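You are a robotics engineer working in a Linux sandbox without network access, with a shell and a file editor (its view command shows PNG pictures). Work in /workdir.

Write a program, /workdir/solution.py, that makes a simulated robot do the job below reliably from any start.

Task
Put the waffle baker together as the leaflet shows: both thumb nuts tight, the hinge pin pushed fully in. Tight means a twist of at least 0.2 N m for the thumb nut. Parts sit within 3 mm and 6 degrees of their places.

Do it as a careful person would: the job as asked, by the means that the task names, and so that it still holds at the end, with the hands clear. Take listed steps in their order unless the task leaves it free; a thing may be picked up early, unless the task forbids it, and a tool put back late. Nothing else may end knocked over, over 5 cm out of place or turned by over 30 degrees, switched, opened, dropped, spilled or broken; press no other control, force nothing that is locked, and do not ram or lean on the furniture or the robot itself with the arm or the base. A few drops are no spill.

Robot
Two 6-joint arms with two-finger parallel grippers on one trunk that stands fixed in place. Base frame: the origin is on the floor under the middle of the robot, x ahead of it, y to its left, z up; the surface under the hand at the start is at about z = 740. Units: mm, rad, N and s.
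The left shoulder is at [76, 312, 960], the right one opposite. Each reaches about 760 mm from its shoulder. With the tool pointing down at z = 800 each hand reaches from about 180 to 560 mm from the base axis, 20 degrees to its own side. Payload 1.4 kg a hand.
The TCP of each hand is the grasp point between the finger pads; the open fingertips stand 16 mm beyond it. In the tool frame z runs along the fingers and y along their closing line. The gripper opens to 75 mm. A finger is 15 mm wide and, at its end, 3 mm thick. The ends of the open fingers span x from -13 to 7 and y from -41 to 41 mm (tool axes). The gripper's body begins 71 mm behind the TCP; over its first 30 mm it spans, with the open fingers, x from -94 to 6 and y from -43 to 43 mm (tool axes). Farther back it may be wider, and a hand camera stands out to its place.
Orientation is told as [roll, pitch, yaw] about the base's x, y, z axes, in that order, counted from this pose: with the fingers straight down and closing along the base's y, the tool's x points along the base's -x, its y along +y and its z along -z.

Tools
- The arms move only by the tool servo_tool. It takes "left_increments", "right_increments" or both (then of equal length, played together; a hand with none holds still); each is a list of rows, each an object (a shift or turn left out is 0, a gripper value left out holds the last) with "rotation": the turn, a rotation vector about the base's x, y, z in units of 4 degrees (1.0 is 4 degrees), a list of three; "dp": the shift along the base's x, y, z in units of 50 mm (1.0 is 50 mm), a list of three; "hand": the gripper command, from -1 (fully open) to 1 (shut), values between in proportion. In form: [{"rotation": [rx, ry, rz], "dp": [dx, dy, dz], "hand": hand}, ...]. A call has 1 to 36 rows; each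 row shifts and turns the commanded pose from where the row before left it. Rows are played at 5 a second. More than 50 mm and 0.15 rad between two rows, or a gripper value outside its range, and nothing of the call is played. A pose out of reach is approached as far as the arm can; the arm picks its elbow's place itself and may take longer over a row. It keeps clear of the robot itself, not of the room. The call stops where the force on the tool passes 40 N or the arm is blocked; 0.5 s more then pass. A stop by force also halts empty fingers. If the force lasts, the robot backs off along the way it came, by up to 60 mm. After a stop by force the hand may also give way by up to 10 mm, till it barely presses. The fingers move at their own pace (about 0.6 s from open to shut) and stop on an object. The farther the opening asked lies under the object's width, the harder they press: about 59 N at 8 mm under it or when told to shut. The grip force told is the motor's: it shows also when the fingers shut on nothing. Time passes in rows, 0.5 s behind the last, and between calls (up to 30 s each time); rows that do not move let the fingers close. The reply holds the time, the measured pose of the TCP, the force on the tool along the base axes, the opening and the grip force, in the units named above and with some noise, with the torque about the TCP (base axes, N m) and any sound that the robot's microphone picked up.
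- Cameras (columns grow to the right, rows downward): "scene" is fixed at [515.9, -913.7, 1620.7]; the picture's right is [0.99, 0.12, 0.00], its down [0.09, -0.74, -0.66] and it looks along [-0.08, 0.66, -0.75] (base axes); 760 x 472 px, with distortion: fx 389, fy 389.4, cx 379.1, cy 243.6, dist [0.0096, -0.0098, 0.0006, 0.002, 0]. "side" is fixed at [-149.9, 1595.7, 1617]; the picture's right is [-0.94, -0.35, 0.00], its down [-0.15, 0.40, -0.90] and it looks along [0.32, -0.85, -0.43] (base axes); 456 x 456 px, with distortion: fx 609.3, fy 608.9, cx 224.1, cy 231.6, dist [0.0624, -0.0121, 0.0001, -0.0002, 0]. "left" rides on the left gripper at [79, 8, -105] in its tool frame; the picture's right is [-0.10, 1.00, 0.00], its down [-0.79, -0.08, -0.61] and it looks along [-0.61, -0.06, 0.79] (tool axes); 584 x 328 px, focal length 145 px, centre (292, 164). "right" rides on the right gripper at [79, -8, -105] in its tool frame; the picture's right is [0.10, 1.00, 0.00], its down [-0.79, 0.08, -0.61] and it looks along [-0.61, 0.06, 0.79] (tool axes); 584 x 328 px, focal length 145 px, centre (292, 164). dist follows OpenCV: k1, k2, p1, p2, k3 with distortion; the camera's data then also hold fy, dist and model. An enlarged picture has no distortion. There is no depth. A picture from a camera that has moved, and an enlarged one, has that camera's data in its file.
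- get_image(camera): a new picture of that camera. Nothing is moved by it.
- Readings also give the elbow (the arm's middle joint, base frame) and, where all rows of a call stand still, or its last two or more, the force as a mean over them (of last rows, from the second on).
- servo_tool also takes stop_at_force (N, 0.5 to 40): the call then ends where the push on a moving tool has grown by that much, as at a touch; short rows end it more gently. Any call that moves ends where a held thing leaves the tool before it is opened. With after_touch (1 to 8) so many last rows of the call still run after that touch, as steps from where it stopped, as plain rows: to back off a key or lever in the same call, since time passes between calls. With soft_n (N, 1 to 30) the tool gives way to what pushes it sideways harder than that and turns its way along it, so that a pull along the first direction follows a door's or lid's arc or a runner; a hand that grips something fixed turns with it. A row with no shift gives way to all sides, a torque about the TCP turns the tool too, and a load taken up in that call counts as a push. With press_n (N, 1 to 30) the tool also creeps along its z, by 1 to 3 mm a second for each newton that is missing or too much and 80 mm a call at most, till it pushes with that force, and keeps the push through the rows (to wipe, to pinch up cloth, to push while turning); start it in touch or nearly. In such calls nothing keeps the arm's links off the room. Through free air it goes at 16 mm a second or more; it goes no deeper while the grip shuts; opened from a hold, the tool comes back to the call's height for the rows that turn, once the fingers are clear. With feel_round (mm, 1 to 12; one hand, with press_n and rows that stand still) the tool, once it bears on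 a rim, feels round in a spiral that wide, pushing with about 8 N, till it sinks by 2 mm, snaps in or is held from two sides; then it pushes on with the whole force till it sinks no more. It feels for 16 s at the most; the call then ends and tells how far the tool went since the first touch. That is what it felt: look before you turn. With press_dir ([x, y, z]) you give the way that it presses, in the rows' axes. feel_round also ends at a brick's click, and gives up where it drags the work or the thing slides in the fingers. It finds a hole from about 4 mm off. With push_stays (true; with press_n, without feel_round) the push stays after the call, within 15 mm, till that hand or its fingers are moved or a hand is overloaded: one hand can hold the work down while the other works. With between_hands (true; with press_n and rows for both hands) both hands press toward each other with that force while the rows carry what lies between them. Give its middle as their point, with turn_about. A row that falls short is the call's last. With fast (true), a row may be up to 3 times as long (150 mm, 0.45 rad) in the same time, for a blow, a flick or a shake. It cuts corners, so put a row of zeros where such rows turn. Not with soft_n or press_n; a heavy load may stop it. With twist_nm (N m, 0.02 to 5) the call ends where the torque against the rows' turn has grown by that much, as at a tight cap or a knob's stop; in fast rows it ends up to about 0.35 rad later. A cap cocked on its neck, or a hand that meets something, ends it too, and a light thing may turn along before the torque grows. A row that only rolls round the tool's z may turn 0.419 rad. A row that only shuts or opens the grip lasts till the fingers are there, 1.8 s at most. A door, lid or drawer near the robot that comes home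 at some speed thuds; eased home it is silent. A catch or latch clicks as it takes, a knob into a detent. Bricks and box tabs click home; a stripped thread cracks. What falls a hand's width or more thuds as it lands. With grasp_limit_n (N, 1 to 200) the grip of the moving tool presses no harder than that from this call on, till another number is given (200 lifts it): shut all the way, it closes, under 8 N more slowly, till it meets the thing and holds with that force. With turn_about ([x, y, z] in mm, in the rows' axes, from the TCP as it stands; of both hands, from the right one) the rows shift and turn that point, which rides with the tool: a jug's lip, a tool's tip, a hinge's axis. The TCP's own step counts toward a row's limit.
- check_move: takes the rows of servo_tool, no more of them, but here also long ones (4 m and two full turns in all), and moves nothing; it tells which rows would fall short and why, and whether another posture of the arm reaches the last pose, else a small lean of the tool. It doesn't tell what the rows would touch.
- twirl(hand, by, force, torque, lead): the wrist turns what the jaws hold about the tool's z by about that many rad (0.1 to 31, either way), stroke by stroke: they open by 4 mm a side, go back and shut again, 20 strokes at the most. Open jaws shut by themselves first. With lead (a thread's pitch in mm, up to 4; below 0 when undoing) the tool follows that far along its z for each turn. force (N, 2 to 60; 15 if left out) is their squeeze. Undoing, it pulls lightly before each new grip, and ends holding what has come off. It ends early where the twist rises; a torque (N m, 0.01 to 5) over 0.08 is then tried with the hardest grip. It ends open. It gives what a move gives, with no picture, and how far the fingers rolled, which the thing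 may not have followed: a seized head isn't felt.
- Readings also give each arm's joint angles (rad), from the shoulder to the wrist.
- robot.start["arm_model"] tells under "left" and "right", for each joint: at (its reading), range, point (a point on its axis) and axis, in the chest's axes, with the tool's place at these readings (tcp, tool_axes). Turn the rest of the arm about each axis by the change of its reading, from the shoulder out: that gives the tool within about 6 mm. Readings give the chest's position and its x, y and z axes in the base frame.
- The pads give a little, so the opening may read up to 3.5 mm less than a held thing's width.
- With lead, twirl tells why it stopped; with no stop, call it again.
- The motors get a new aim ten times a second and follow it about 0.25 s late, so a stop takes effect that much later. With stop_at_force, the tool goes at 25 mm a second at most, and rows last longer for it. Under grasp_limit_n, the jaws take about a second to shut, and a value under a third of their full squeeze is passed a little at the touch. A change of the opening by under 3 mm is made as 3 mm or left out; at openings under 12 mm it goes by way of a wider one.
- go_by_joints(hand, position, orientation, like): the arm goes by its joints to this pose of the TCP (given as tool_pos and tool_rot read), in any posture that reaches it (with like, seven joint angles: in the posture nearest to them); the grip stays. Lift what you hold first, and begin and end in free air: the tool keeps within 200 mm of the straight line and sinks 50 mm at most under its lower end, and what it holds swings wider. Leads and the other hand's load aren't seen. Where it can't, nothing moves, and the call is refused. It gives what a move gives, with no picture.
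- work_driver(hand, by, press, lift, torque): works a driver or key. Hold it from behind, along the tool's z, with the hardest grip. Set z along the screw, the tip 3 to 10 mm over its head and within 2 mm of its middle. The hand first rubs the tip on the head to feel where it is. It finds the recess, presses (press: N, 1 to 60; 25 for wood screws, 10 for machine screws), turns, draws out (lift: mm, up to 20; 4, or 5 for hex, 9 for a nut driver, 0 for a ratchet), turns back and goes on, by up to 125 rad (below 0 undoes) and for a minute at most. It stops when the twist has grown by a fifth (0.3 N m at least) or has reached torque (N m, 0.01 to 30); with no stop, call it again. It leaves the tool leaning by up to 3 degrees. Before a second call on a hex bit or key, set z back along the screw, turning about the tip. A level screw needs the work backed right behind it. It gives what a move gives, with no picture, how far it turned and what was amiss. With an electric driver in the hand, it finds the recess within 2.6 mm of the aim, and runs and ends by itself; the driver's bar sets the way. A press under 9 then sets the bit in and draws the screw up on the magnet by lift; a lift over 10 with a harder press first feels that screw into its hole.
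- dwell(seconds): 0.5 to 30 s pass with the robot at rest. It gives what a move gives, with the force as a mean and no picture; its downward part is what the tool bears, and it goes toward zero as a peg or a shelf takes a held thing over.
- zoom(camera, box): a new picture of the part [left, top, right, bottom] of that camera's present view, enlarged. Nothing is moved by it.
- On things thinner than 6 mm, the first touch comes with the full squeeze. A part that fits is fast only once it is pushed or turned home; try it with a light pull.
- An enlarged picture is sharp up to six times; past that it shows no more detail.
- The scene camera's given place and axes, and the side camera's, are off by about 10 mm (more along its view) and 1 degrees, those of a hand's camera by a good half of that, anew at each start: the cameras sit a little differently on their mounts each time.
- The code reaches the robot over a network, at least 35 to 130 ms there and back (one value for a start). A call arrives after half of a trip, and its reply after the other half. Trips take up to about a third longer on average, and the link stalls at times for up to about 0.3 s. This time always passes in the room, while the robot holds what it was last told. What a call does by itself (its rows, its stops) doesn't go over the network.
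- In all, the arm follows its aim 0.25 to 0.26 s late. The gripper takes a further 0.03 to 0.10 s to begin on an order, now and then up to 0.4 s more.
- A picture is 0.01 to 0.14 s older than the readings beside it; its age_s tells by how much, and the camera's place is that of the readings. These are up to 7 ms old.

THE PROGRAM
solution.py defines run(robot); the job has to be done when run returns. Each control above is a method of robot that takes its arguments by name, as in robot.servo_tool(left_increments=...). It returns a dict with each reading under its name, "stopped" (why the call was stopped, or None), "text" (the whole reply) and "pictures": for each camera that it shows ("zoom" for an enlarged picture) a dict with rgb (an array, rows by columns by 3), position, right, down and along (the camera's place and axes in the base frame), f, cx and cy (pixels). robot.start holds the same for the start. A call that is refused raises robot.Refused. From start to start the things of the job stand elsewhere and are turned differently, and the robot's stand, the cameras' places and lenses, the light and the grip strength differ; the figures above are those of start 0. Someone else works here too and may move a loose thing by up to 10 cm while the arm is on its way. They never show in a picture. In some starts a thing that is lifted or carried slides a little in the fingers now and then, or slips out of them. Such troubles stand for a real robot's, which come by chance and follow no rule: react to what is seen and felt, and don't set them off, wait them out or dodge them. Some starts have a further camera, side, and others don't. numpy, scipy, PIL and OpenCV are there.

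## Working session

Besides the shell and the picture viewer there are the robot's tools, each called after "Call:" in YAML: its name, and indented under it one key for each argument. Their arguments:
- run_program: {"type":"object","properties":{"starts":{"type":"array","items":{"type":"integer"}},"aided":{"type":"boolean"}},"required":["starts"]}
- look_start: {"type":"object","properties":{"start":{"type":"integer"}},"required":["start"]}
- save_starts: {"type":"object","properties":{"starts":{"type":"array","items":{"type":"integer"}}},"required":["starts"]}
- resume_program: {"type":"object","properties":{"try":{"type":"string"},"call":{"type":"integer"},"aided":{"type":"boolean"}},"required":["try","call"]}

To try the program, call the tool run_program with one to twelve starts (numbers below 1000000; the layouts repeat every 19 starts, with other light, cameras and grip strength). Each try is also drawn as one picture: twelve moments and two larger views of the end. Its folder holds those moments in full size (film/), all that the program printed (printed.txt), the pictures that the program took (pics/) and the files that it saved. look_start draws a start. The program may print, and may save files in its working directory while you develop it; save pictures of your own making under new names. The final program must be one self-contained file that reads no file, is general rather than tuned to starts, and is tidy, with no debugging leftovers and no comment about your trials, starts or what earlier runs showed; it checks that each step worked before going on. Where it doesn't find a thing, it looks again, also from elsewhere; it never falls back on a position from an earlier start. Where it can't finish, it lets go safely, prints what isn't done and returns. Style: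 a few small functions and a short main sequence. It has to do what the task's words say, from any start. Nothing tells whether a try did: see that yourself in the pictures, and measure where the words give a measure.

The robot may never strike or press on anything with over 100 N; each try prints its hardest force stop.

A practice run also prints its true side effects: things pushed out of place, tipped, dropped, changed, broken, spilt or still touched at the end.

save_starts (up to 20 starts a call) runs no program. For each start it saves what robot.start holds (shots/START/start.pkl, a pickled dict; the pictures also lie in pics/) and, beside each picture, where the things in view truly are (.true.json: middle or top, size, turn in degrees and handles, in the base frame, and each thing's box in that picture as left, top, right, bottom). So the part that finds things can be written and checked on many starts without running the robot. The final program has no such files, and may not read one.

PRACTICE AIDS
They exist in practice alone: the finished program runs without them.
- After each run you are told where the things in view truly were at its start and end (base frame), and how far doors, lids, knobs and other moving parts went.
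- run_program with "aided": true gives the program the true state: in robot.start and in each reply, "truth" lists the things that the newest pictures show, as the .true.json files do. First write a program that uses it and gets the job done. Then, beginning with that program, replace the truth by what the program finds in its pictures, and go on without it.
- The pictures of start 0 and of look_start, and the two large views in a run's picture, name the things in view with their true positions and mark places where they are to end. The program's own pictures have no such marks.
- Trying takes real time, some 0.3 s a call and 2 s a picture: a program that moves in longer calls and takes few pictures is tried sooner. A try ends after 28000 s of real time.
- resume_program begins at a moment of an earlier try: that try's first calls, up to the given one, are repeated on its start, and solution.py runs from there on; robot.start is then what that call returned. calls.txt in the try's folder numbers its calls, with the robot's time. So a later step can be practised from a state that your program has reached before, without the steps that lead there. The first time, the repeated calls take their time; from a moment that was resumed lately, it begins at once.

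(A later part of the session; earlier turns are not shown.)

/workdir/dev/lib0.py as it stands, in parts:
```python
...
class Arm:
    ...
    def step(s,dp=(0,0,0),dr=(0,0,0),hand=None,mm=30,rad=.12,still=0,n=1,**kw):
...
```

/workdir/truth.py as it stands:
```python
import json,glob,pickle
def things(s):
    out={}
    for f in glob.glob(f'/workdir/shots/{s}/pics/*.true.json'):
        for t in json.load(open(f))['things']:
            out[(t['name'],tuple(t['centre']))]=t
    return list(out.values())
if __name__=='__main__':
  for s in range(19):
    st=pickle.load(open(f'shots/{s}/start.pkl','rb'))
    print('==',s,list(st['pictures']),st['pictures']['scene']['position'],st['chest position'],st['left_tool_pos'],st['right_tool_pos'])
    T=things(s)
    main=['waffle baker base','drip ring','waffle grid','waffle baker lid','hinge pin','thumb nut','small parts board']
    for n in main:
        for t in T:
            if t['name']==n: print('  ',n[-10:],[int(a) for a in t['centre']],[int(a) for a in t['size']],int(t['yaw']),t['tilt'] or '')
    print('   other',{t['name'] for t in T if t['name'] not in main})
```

View /workdir/v/a.png

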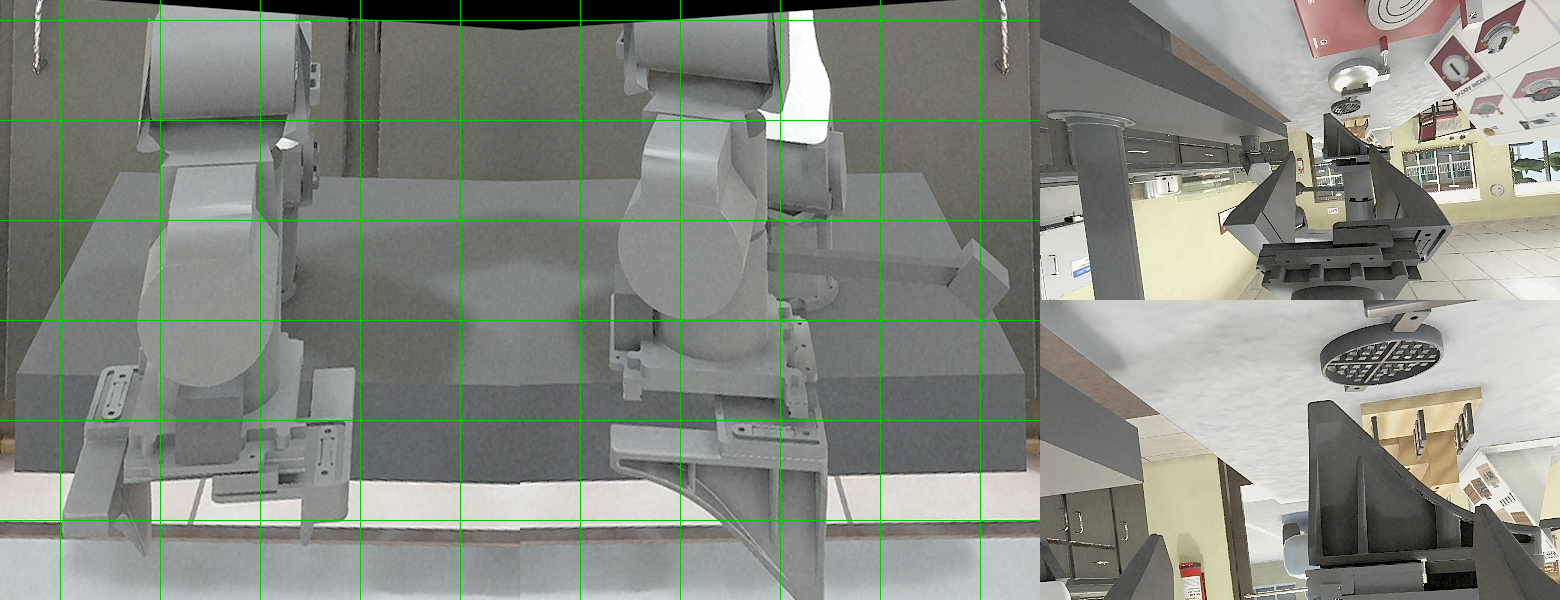

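```bash
cd /workdir; mkdir -p src; cat > src/00_geometry.py <<'E'
"""Assembles the waffle baker: drip ring, grid, two thumb nuts, lid, hinge pin.

Edge models of the parts are fitted to enlarged pictures from the hand cameras. One Kalman filter holds the
poses of the parts and the errors of the arms, so every look also calibrates the arm that took it.
Poses are 4 x 4 matrices; lengths are in mm, and angles in rad unless they are called degrees.
"""
import cv2
import numpy as np
from scipy.spatial import ConvexHull
from scipy.spatial.transform import Rotation

inv, norm = np.linalg.inv, np.linalg.norm
X, Y, Z = np.eye(3)
DEG = np.pi / 180
TABLE = 740.0


class Trouble(Exception):
    """A step has not worked."""


# ---------------------------------------------------------------- poses

def unit(v):
    return v / np.maximum(norm(v, axis=-1, keepdims=True), 1e-9)


def pose(rot=np.eye(3), at=(0, 0, 0)):
    T = np.eye(4)
    T[:3, :3], T[:3, 3] = rot, at
    return T


def shift(x=0.0, y=0.0, z=0.0):
    return pose(at=(x, y, z))


def turn(axis, angle, about=(0, 0, 0)):
    rot = cv2.Rodrigues(np.asarray(axis, float) * angle)[0]
    return pose(rot, about - rot @ about)


def apply(T, points):
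    return np.asarray(points, float) @ T[:3, :3].T + T[:3, 3]


def exp(twist):
    return pose(cv2.Rodrigues(np.asarray(twist[3:], float))[0], twist[:3])


def log(T):
    return np.r_[T[:3, 3], Rotation.from_matrix(T[:3, :3]).as_rotvec()]


def gap(start, end):
    """The shift and the turn, in the room's axes, that lead from one pose to another."""
    return np.r_[end[:3, 3] - start[:3, 3], Rotation.from_matrix(end[:3, :3] @ start[:3, :3].T).as_rotvec()]


def moved(T, step):
    return pose(exp(step)[:3, :3] @ T[:3, :3], T[:3, 3] + step[:3])


def heading(T):
    return np.arctan2(T[1, 0], T[0, 0])


def tilt(T):
    return np.arccos(np.clip(T[2, 2], -1, 1))


DOWN = turn(Y, np.pi)

E
cat > src/10_kinematics.py <<'E'

# ---------------------------------------------------------------- kinematics
# A posture is: swing, shoulder, elbow, wrist pitch, wrist side, roll. All zero is arm straight up, tool down from it.

UPPER, FORE, WRIST = 264.0, np.hypot(245, 60), 74.0
FORE_BEND = np.arctan2(245, 60)
TCP_OFFSET = np.array([44.0, 0, 166.3])
JOINT_LOW = np.array([-2.5, -1.53, 0.3, -1.53, -1.53, -2.05])
JOINT_HIGH = np.array([2.5, 2.05, 2.7, 1.53, 1.53, 2.05])
JOINT_AXES = np.array([Z, Y, Y, Y, X, Z])


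def joint_frames(root, posture):
    """The frames of the six joints and, last, of the TCP."""
    swing, shoulder, elbow, pitch, side, roll = posture
    frames = [pose(at=root) @ turn(Z, swing)]
    frames.append(frames[-1] @ shift(20) @ turn(Y, shoulder))
    frames.append(frames[-1] @ shift(z=UPPER) @ turn(Y, elbow))
    frames.append(frames[-1] @ shift(z=FORE) @ turn(Y, pitch - np.pi / 2 - FORE_BEND))
    frames.append(frames[-1] @ shift(z=-WRIST) @ turn(X, side))
    frames.append(frames[-1] @ turn(Z, roll))
    return frames + [frames[-1] @ DOWN @ shift(*TCP_OFFSET)]


def postures(root, poses):
    """The posture for each pose of the TCP; the elbow's bend is below zero where it is out of reach."""
    rot = poses[..., :3, :3]
    centre = poses[..., :3, 3] - rot @ TCP_OFFSET - root
    swing = np.arctan2(centre[..., 1], centre[..., 0])
    out = np.stack([np.cos(swing), np.sin(swing), 0 * swing], -1)
    across = np.cross(Z, out)
    along, (x_across, y_across, z_across) = rot[..., 2], np.einsum('...i,...ij->j...', across, rot)
    lean = np.arctan2((along * out).sum(-1), -along[..., 2])
    r = (centre * out).sum(-1) - 20 - WRIST * np.sin(lean)
    z = centre[..., 2] + WRIST * np.cos(lean)
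    cosine = (r * r + z * z - UPPER ** 2 - FORE ** 2) / (2 * UPPER * FORE)
    elbow = np.arccos(np.clip(cosine, -1, 1)) - np.maximum(cosine - 1, 0)
    shoulder = np.arctan2(r, z) - np.arctan2(FORE * np.sin(elbow), UPPER + FORE * np.cos(elbow))
    pitch = np.pi / 2 + FORE_BEND - lean - shoulder - elbow
    side = np.arcsin(np.clip(z_across, -1, 1))
    return np.stack([swing, shoulder, elbow, pitch, side, np.arctan2(-x_across, y_across)], -1)


def joint_room(posture):
    """How far a posture is from the nearest joint limit."""
    return np.minimum(posture - JOINT_LOW, JOINT_HIGH - posture).min(-1)

E
cat > dev/pinplan.py <<'E'
import sys,pickle;sys.path.insert(0,'/workdir')
exec(open('/workdir/src/00_geometry.py').read()+open('/workdir/src/10_kinematics.py').read())
from truth import things
np.set_printoptions(precision=3,suppress=True,linewidth=170)
s=pickle.load(open('/workdir/shots/0/start.pkl','rb'))
for side,sg in(('left',1),('right',-1)):
    T=pose(Rotation.from_euler('xyz',s[side+'_tool_rot']).as_matrix(),s[side+'_tool_pos'])@DOWN
    root=np.array([60,300*sg,960.]);u=postures(root,T);print(u,s[side+'_joint angles'],gap(T,joint_frames(root,u)[-1]))
u=np.array([.3,.5,1.2,.4,.7,-1.]);print(postures(root,joint_frames(root,u)[-1]))
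def hand(w):
    P=[]
    def seg(a,b,n,r=0): P.extend(np.c_[np.linspace(a,b,n),np.full(n,r)])
    for k in(-1,1):
        for a,b in(((7,0,16),(7,2,-60)),((7,3,16),(5,9,-9)),((5,9,-9),(3,28,-46)),((-5,0,13),(-45,2,-36)),((-5,3,13),(-45,18,-36)),((-45,2,-36),(-94,4,-55)),((-45,18,-36),(-94,28,-55)),((3,28,-46),(-94,28,-62)),((7,0,16),(-5,0,13))):
            seg([a[0],k*(a[1]+w/2),a[2]],[b[0],k*(b[1]+w/2),b[2]],6)
        for z in(-71,-101): seg([-94,43*k,z],[6,43*k,z],6)
    for x in(-94,6): seg([x,-43,-71],[x,43,-71],5)
    seg([-44,0,-110],[-44,0,-240],5,38);seg([-10,0,-140],[88,0,-116],4,8);seg([88,-8,-116],[88,-8,-116],1,20)
    return np.array(P)
def box(P,lo,hi):
    d=np.maximum(np.array(lo)-P,P-np.array(hi));return norm(np.maximum(d,0),axis=-1)+np.minimum(d.max(-1),0)
def cyl(P,c,r,h):
    d=np.stack([norm(P[...,:2]-c,axis=-1)-r,P[...,2]-h],-1);return norm(np.maximum(d,0),axis=-1)+np.minimum(d.max(-1),0)
def clear(P):
    return np.min([box(P,[-150,-118,0],[118,118,22]),cyl(P,[0,0],75,86),cyl(P,[0,0],60,96),box(P,[-40,-9,60],[49,9,124]),cyl(P,[0,100],14,80),cyl(P,[0,-100],14,80),box(P,[89,-27,0],[110,34,89]),(138-P[...,0])*.94+P[...,2]*.34],0)
H=hand(17)
for lay in range(19):
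    t=[a for a in things(lay) if a['name']=='waffle baker base'][0]
    B=pose(at=[*t['centre'][:2],740])@turn(Z,(t['yaw']+90)*DEG)@shift(16)
    rows=[]
    for al in range(0,91,10):
        ok=[]
        for ps in range(-30,121,5):
            c=99;jr=9
            for d in(30,65):
                G=shift(97,-27-13-d,78.3)@turn(Y,-ps*DEG)@turn(Z,np.pi/2)@turn(Y,-al*DEG)@DOWN@shift(z=-7)
                c=min(c,(clear(apply(G,H[:,:3]))-H[:,3]).min());jr=min(jr,joint_room(postures(root,B@G)))
            if c>4 and jr>.05: ok.append(ps)
        rows.append(f'{al}:{ok[0]}..{ok[-1]}' if ok else f'{al}:-')
    print(lay,' '.join(rows))
E
python3 dev/pinplan.py
```

```text
[ 0.67   0.065  1.475  1.356  0.007 -0.668] [-0.67, 0.065, 0.0, 1.714, 1.356, 1.578, -0.668] [ 0.  0.  0.  0. -0.  0.]
[-0.488  0.089  1.36   1.449 -0.008  0.485] [-0.489, 0.089, 0.0, 1.6, 1.449, 1.578, -0.485] [-0.  0.  0.  0. -0. -0.]
[ 0.3  0.5  1.2  0.4  0.7 -1. ]
0 0:- 10:20..20 20:15..30 30:10..45 40:10..50 50:5..55 60:0..55 70:0..50 80:-10..10 90:-
1 0:- 10:- 20:- 30:45..45 40:40..50 50:40..55 60:45..55 70:50..50 80:- 90:-
2 0:- 10:- 20:30..30 30:25..45 40:20..50 50:15..55 60:10..55 70:5..50 80:-5..10 90:-20..0
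3 0:- 10:- 20:- 30:35..45 40:35..50 50:35..55 60:35..55 70:45..50 80:- 90:-
4 0:- 10:- 20:25..30 30:25..45 40:20..50 50:20..55 60:15..55 70:15..50 80:- 90:-
5 0:- 10:10..20 20:10..30 30:5..45 40:5..50 50:5..55 60:10..55 70:15..50 80:- 90:-
6 0:- 10:20..20 20:15..30 30:15..45 40:10..50 50:10..55 60:10..55 70:15..50 80:- 90:-
7 0:- 10:- 20:25..30 30:20..45 40:15..50 50:5..55 60:0..55 70:-10..50 80:-25..10 90:-30..0
8 0:- 10:- 20:30..30 30:25..45 40:20..50 50:15..55 60:10..55 70:5..50 80:-10..10 90:-30..0
9 0:- 10:10..20 20:5..30 30:0..45 40:0..50 50:-5..55 60:-5..55 70:-5..50 80:-5..10 90:-
10 0:- 10:10..20 20:10..30 30:5..45 40:5..50 50:0..55 60:0..55 70:5..50 80:10..10 90:-
11 0:- 10:- 20:25..30 30:20..45 40:15..50 50:15..55 60:10..55 70:5..50 80:0..10 90:-
12 0:- 10:- 20:25..30 30:20..45 40:15..50 50:10..55 60:5..55 70:0..50 80:-15..10 90:-30..0
13 0:- 10:- 20:- 30:40..45 40:40..50 50:40..55 60:40..55 70:45..50 80:- 90:-
14 0:- 10:- 20:- 30:40..45 40:40..50 50:40..55 60:45..55 70:50..50 80:- 90:-
15 0:- 10:- 20:- 30:35..45 40:35..50 50:40..55 60:40..55 70:50..50 80:- 90:-
16 0:- 10:- 20:- 30:40..45 40:40..50 50:35..55 60:35..55 70:35..50 80:- 90:-
17 0:- 10:- 20:25..30 30:20..45 40:15..50 50:10..55 60:5..55 70:0..50 80:-20..10 90:-30..0
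18 0:- 10:- 20:20..30 30:20..45 40:15..50 50:15..55 60:15..55 70:20..50 80:- 90:-
```

```bash
cd /workdir && ls && ls dev src runs && cat src/00_geometry.py src/10_kinematics.py
```

```text
dev
kin0.py
mont.py
pics
runs
shots
solution.py
src
start0
truth.py
v
dev:
edge0.py
err.pkl
errfit.py
errmodel.py
fingfit.py
init_base.pkl
init_posts.pkl
init_waffle baker lid.pkl
init_waffle grid.pkl
lib0.py
pick.py
pinplan.py
shapefit.py
t1.py
views.py

runs:
002_start1
003_start15
004_start2
005_start2
006_start1
006_start10
006_start11
006_start12
006_start15
006_start2
007_start10
007_start12
007_start2
008_start11

src:
00_geometry.py
10_kinematics.py
"""Assembles the waffle baker: drip ring, grid, two thumb nuts, lid, hinge pin.

Edge models of the parts are fitted to enlarged pictures from the hand cameras. One Kalman filter holds the
poses of the parts and the errors of the arms, so every look also calibrates the arm that took it.
Poses are 4 x 4 matrices; lengths are in mm, and angles in rad unless they are called degrees.
"""
import cv2
import numpy as np
from scipy.spatial import ConvexHull
from scipy.spatial.transform import Rotation

inv, norm = np.linalg.inv, np.linalg.norm
X, Y, Z = np.eye(3)
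DEG = np.pi / 180
TABLE = 740.0


class Trouble(Exception):
    """A step has not worked."""


# ---------------------------------------------------------------- poses

def unit(v):
    return v / np.maximum(norm(v, axis=-1, keepdims=True), 1e-9)


def pose(rot=np.eye(3), at=(0, 0, 0)):
    T = np.eye(4)
    T[:3, :3], T[:3, 3] = rot, at
    return T


def shift(x=0.0, y=0.0, z=0.0):
    return pose(at=(x, y, z))


def turn(axis, angle, about=(0, 0, 0)):
    rot = cv2.Rodrigues(np.asarray(axis, float) * angle)[0]
    return pose(rot, about - rot @ about)


def apply(T, points):
    return np.asarray(points, float) @ T[:3, :3].T + T[:3, 3]


def exp(twist):
    return pose(cv2.Rodrigues(np.asarray(twist[3:], float))[0], twist[:3])


def log(T):
    return np.r_[T[:3, 3], Rotation.from_matrix(T[:3, :3]).as_rotvec()]


def gap(start, end):
    """The shift and the turn, in the room's axes, that lead from one pose to another."""
    return np.r_[end[:3, 3] - start[:3, 3], Rotation.from_matrix(end[:3, :3] @ start[:3, :3].T).as_rotvec()]


def moved(T, step):
    return pose(exp(step)[:3, :3] @ T[:3, :3], T[:3, 3] + step[:3])


def heading(T):
    return np.arctan2(T[1, 0], T[0, 0])


def tilt(T):
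    return np.arccos(np.clip(T[2, 2], -1, 1))


DOWN = turn(Y, np.pi)


# ---------------------------------------------------------------- kinematics
# A posture is: swing, shoulder, elbow, wrist pitch, wrist side, roll. All zero is arm straight up, tool down from it.

UPPER, FORE, WRIST = 264.0, np.hypot(245, 60), 74.0
FORE_BEND = np.arctan2(245, 60)
TCP_OFFSET = np.array([44.0, 0, 166.3])
JOINT_LOW = np.array([-2.5, -1.53, 0.3, -1.53, -1.53, -2.05])
JOINT_HIGH = np.array([2.5, 2.05, 2.7, 1.53, 1.53, 2.05])
JOINT_AXES = np.array([Z, Y, Y, Y, X, Z])


def joint_frames(root, posture):
    """The frames of the six joints and, last, of the TCP."""
    swing, shoulder, elbow, pitch, side, roll = posture
    frames = [pose(at=root) @ turn(Z, swing)]
    frames.append(frames[-1] @ shift(20) @ turn(Y, shoulder))
    frames.append(frames[-1] @ shift(z=UPPER) @ turn(Y, elbow))
    frames.append(frames[-1] @ shift(z=FORE) @ turn(Y, pitch - np.pi / 2 - FORE_BEND))
    frames.append(frames[-1] @ shift(z=-WRIST) @ turn(X, side))
    frames.append(frames[-1] @ turn(Z, roll))
    return frames + [frames[-1] @ DOWN @ shift(*TCP_OFFSET)]


def postures(root, poses):
    """The posture for each pose of the TCP; the elbow's bend is below zero where it is out of reach."""
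    rot = poses[..., :3, :3]
    centre = poses[..., :3, 3] - rot @ TCP_OFFSET - root
    swing = np.arctan2(centre[..., 1], centre[..., 0])
    out = np.stack([np.cos(swing), np.sin(swing), 0 * swing], -1)
    across = np.cross(Z, out)
    along, (x_across, y_across, z_across) = rot[..., 2], np.einsum('...i,...ij->j...', across, rot)
    lean = np.arctan2((along * out).sum(-1), -along[..., 2])
    r = (centre * out).sum(-1) - 20 - WRIST * np.sin(lean)
    z = centre[..., 2] + WRIST * np.cos(lean)
    cosine = (r * r + z * z - UPPER ** 2 - FORE ** 2) / (2 * UPPER * FORE)
    elbow = np.arccos(np.clip(cosine, -1, 1)) - np.maximum(cosine - 1, 0)
    shoulder = np.arctan2(r, z) - np.arctan2(FORE * np.sin(elbow), UPPER + FORE * np.cos(elbow))
    pitch = np.pi / 2 + FORE_BEND - lean - shoulder - elbow
    side = np.arcsin(np.clip(z_across, -1, 1))
    return np.stack([swing, shoulder, elbow, pitch, side, np.arctan2(-x_across, y_across)], -1)


def joint_room(posture):
    """How far a posture is from the nearest joint limit."""
    return np.minimum(posture - JOINT_LOW, JOINT_HIGH - posture).min(-1)
```

```bash
cd /workdir && cat dev/lib0.py && cat dev/edge0.py && cat truth.py
```

```text
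import numpy as np, pickle, time
from scipy.spatial.transform import Rotation as Ro
np.set_printoptions(precision=2,suppress=True,linewidth=170)
DOWN=np.diag([-1.,1.,-1.])
def rv(v): return Ro.from_rotvec(v).as_matrix()
def logR(R): return Ro.from_matrix(R).as_rotvec()
def Rz(d): return rv([0,0,np.radians(d)])
def Ry(d): return rv([0,np.radians(d),0])
def Rx(d): return rv([np.radians(d),0,0])
class Arm:
    def __init__(s,robot,side):
        s.robot=robot;s.side=side;s.take(robot.start);s.sh=np.array([60,300. if side=='left' else -300.])
    def take(s,r):
        s.r=r
        if s.side+'_tool_pos' in r:
            s.p=np.array(r[s.side+'_tool_pos'],float);s.R=Ro.from_euler('xyz',r[s.side+'_tool_rot']).as_matrix()@DOWN
            s.f=np.array(r[s.side+'_wrist_force']);s.q=np.array(r[s.side+'_joint angles']);s.w=r[s.side+'_width'];s.t=np.array(r[s.side+'_torque'])
        return r
    def rows(s,rows,**kw):
        return s.take(s.robot.servo_tool(**{s.side+'_increments':rows},**kw))
    def step(s,dp=(0,0,0),dr=(0,0,0),hand=None,mm=30,rad=.12,still=0,n=1,**kw):
        dp=np.array(dp,float);dr=np.array(dr,float)
        n=int(max(n,np.ceil(np.linalg.norm(dp)/mm),np.ceil(np.linalg.norm(dr)/rad)))
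        row={'dp':(dp/n/50).tolist(),'rotation':(np.degrees(dr)/n/4).tolist()}
        if hand is not None: row['hand']=hand
        rows=[row]*n+[{}]*still
        for i in range(0,len(rows),36):
            r=s.rows(rows[i:i+36],**kw)
            if r['stopped']: print('STOP',r['stopped']);break
        return r
    def go(s,p,R=None,it=1,**kw):
        R=s.R if R is None else R
        for i in range(it): r=s.step(np.array(p)-s.p,logR(R@s.R.T),**kw)
        return r
    def lean(s,p,lean,roll=0):
        az=np.degrees(np.arctan2(*(np.array(p[:2])-s.sh)[::-1]))
        return Rz(az)@Ry(-lean)@Rz(roll)@DOWN
    def show(s,tag=''):
        print(tag,s.side,s.p,np.degrees(Ro.from_matrix(s.R@DOWN).as_euler('xyz')),'f',s.f,'t',s.t,'w',s.w,'q',s.q,'t',s.r.get('clock'))
def project(pic,P):
    d=np.atleast_2d(P)-pic['position']
    z=d@pic['along']
    return np.c_[d@pic['right']/z*pic['f']+pic['cx'],d@pic['down']/z*pic['f']+pic['cy']]
def thing(r,name):
    return [t for t in r['truth'] if t['name']==name]
def zoom_at(robot,cam,pic,P,half):
    H,W=pic['rgb'].shape[:2]
    u,v=project(pic,P)[0]
    half=min(half,H/2);hw=half*W/H
    u=np.clip(u,hw,W-hw);v=np.clip(v,half,H-half)
    return robot.zoom(camera=cam,box=[max(0,u-hw),max(0,v-half),min(W,u+hw),min(H,v+half)])['pictures']['zoom']
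import numpy as np, cv2
from scipy.spatial.transform import Rotation as Ro
def rv(v): return Ro.from_rotvec(v).as_matrix()
def unit(v): return v/np.maximum(np.linalg.norm(v,axis=-1,keepdims=True),1e-9)
def frame(R=np.eye(3),p=(0,0,0)):
    T=np.eye(4);T[:3,:3]=R;T[:3,3]=p;return T
def apply(T,P): return np.asarray(P,float)@T[:3,:3].T+T[:3,3]
inv=np.linalg.inv
def camT(pic):
    U,_,Vt=np.linalg.svd(np.c_[pic['right'],pic['down'],pic['along']])
    return frame(U@Vt,pic['position'])
class Shape:
    def __init__(s): s.rows=[];s.boxes=[];s.cyls=[];s.tags=[]
    def add(s,P,T,r,tag):
        for q in ((r,-r) if r else (0,)):
            s.rows.append(np.c_[P,unit(np.broadcast_to(T,P.shape)),np.full(len(P),q)]);s.tags+=[tag]*len(P)
    def line(s,a,b,n,r=0,tag=''):
        a=np.array(a,float);b=np.array(b,float)
        s.add(a+np.outer((np.arange(n)+.5)/n*.9+.05,b-a),b-a,r,tag)
    def circle(s,c,rad,n,axis=2,r=0,tag=''):
        a=(np.arange(n)+.5)*2*np.pi/n;u,v=np.eye(3)[(axis+1)%3],np.eye(3)[(axis+2)%3]
        s.add(np.array(c)+rad*(np.outer(np.cos(a),u)+np.outer(np.sin(a),v)),np.outer(-np.sin(a),u)+np.outer(np.cos(a),v),r,tag)
    def box(s,lo,hi,n=(6,6,6),r=0,tag=''):
        lo=np.array(lo,float);hi=np.array(hi,float);s.boxes.append((lo+.3*r,hi-.3*r))
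        e=np.array([lo+r,hi-r])
        for k in range(3):
            for i in (0,1):
                for j in (0,1):
                    a=e[0].copy();a[(k+1)%3]=e[i,(k+1)%3];a[(k+2)%3]=e[j,(k+2)%3];b=a.copy();b[k]=e[1,k]
                    if n[k]: s.line(a,b,n[k],r,tag)
    def rod(s,c,rad,a,b,n=5,ends=(0,0),axis=2,bore=0,tag=''):
        p=np.array(c,float);q=p.copy();p[axis]=a;q[axis]=b
        s.cyls.append((p,rad,a,b,axis,bore))
        if n: s.line(p,q,n,rad,tag)
        for e,m in zip((p,q),ends):
            if m:
                s.circle(e,rad,m,axis,tag=tag)
                if bore: s.circle(e,bore,m,axis,tag=tag)
    def done(s): s.E=np.vstack(s.rows);return s
    def outline(s,eye):
        P,T,r=s.E[:,:3],s.E[:,3:6],s.E[:,6:]
        return P+r*unit(np.cross(T,P-eye)),T
    def hides(s,P,eye,m=.35):
        D=eye-P;D[np.abs(D)<1e-9]=1e-9;out=np.zeros(len(P),bool)
        for lo,hi in s.boxes:
            a,b=(lo+m-P)/D,(hi-m-P)/D
            out|=np.maximum(np.minimum(a,b).max(1),0)<np.minimum(np.maximum(a,b).min(1),1)
        for c,rad,z0,z1,k,bore in s.cyls:
            a,b=(z0+m-P[:,k])/D[:,k],(z1-m-P[:,k])/D[:,k]
            t0,t1=np.maximum(np.minimum(a,b),0),np.minimum(np.maximum(a,b),1)
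            o,d=np.delete(P-c,k,1),np.delete(D,k,1);dd=(d*d).sum(1);tm=-(o*d).sum(1)/dd;h2=(o*o).sum(1)-tm*tm*dd
            w=np.sqrt(np.maximum((rad-m)**2-h2,0)/dd);t0,t1=np.maximum(t0,tm-w),np.minimum(t1,tm+w)
            hit=t0<t1
            if bore:
                w=np.sqrt(np.maximum((bore+m)**2-h2,0)/dd);hit&=(t0<tm-w)|(t1>tm+w)
            out|=hit
        return out
def proj(pic,Pc):
    return Pc[:,:2]/np.maximum(Pc[:,2:],1e-3)*pic['f']+[pic['cx'],pic['cy']]
def profile(img,uv,nrm,R,step=.5,wide=1.5):
    s=np.arange(-R-1,R+1+1e-6,step)
    acc=0
    for t in (-wide,0,wide):
        X=uv[:,None,:]+s[None,:,None]*nrm[:,None,:]+t*np.c_[-nrm[:,1],nrm[:,0]][:,None,:]-.5
        acc=acc+cv2.remap(img,X[...,0].astype('f4'),X[...,1].astype('f4'),cv2.INTER_LINEAR,borderMode=cv2.BORDER_REPLICATE)/3
    g=np.linalg.norm(acc[:,2:]-acc[:,:-2],axis=2)/(2*step)
    return s[1:-1],g
def find(img,uv,nrm,R,thr=2.5):
    s,g=profile(img,uv,nrm,R)
    pk=(g[:,1:-1]>g[:,:-2])&(g[:,1:-1]>=g[:,2:])&(g[:,1:-1]>thr)
    sc=np.where(pk,np.sqrt(g[:,1:-1])*np.exp(-.5*(s[1:-1]/(.6*R))**2),0)
    i=sc.argmax(1)+1;k=np.arange(len(i))
    a,b,c=g[k,i-1],g[k,i],g[k,i+1]
    return s[i]+.5*.5*(a-c)/np.minimum(a-2*b+c,-1e-6),sc.max(1)>0
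def samples(shape,pic,Tco):
    eye=inv(Tco)[:3,3];P,T=shape.outline(eye)
    Pc=apply(Tco,P);uv=proj(pic,Pc);t=unit(proj(pic,apply(Tco,P+.1*T))-uv)
    H,W=pic['rgb'].shape[:2]
    vis=~shape.hides(P,eye)&(uv[:,0]>3)&(uv[:,0]<W-3)&(uv[:,1]>3)&(uv[:,1]<H-3)&(Pc[:,2]>10)
    return uv,np.c_[-t[:,1],t[:,0]],vis
def draw(shape,pic,Tco,k=1,img=None):
    uv,n,vis=samples(shape,pic,Tco)
    im=np.ascontiguousarray(pic['rgb'][:,:,::-1]) if img is None else img
    if k!=1 and img is None: im=cv2.resize(im,None,fx=k,fy=k,interpolation=cv2.INTER_CUBIC)
    for p in uv[vis]: cv2.circle(im,tuple(np.round((p*k-.5)*16).astype(int)),14,(0,255,0),-1,cv2.LINE_AA,4)
    return im
import json,glob,pickle
def things(s):
    out={}
    for f in glob.glob(f'/workdir/shots/{s}/pics/*.true.json'):
        for t in json.load(open(f))['things']:
            out[(t['name'],tuple(t['centre']))]=t
    return list(out.values())
if __name__=='__main__':
  for s in range(19):
    st=pickle.load(open(f'shots/{s}/start.pkl','rb'))
    print('==',s,list(st['pictures']),st['pictures']['scene']['position'],st['chest position'],st['left_tool_pos'],st['right_tool_pos'])
    T=things(s)
    main=['waffle baker base','drip ring','waffle grid','waffle baker lid','hinge pin','thumb nut','small parts board']
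    for n in main:
        for t in T:
            if t['name']==n: print('  ',n[-10:],[int(a) for a in t['centre']],[int(a) for a in t['size']],int(t['yaw']),t['tilt'] or '')
    print('   other',{t['name'] for t in T if t['name'] not in main})
```

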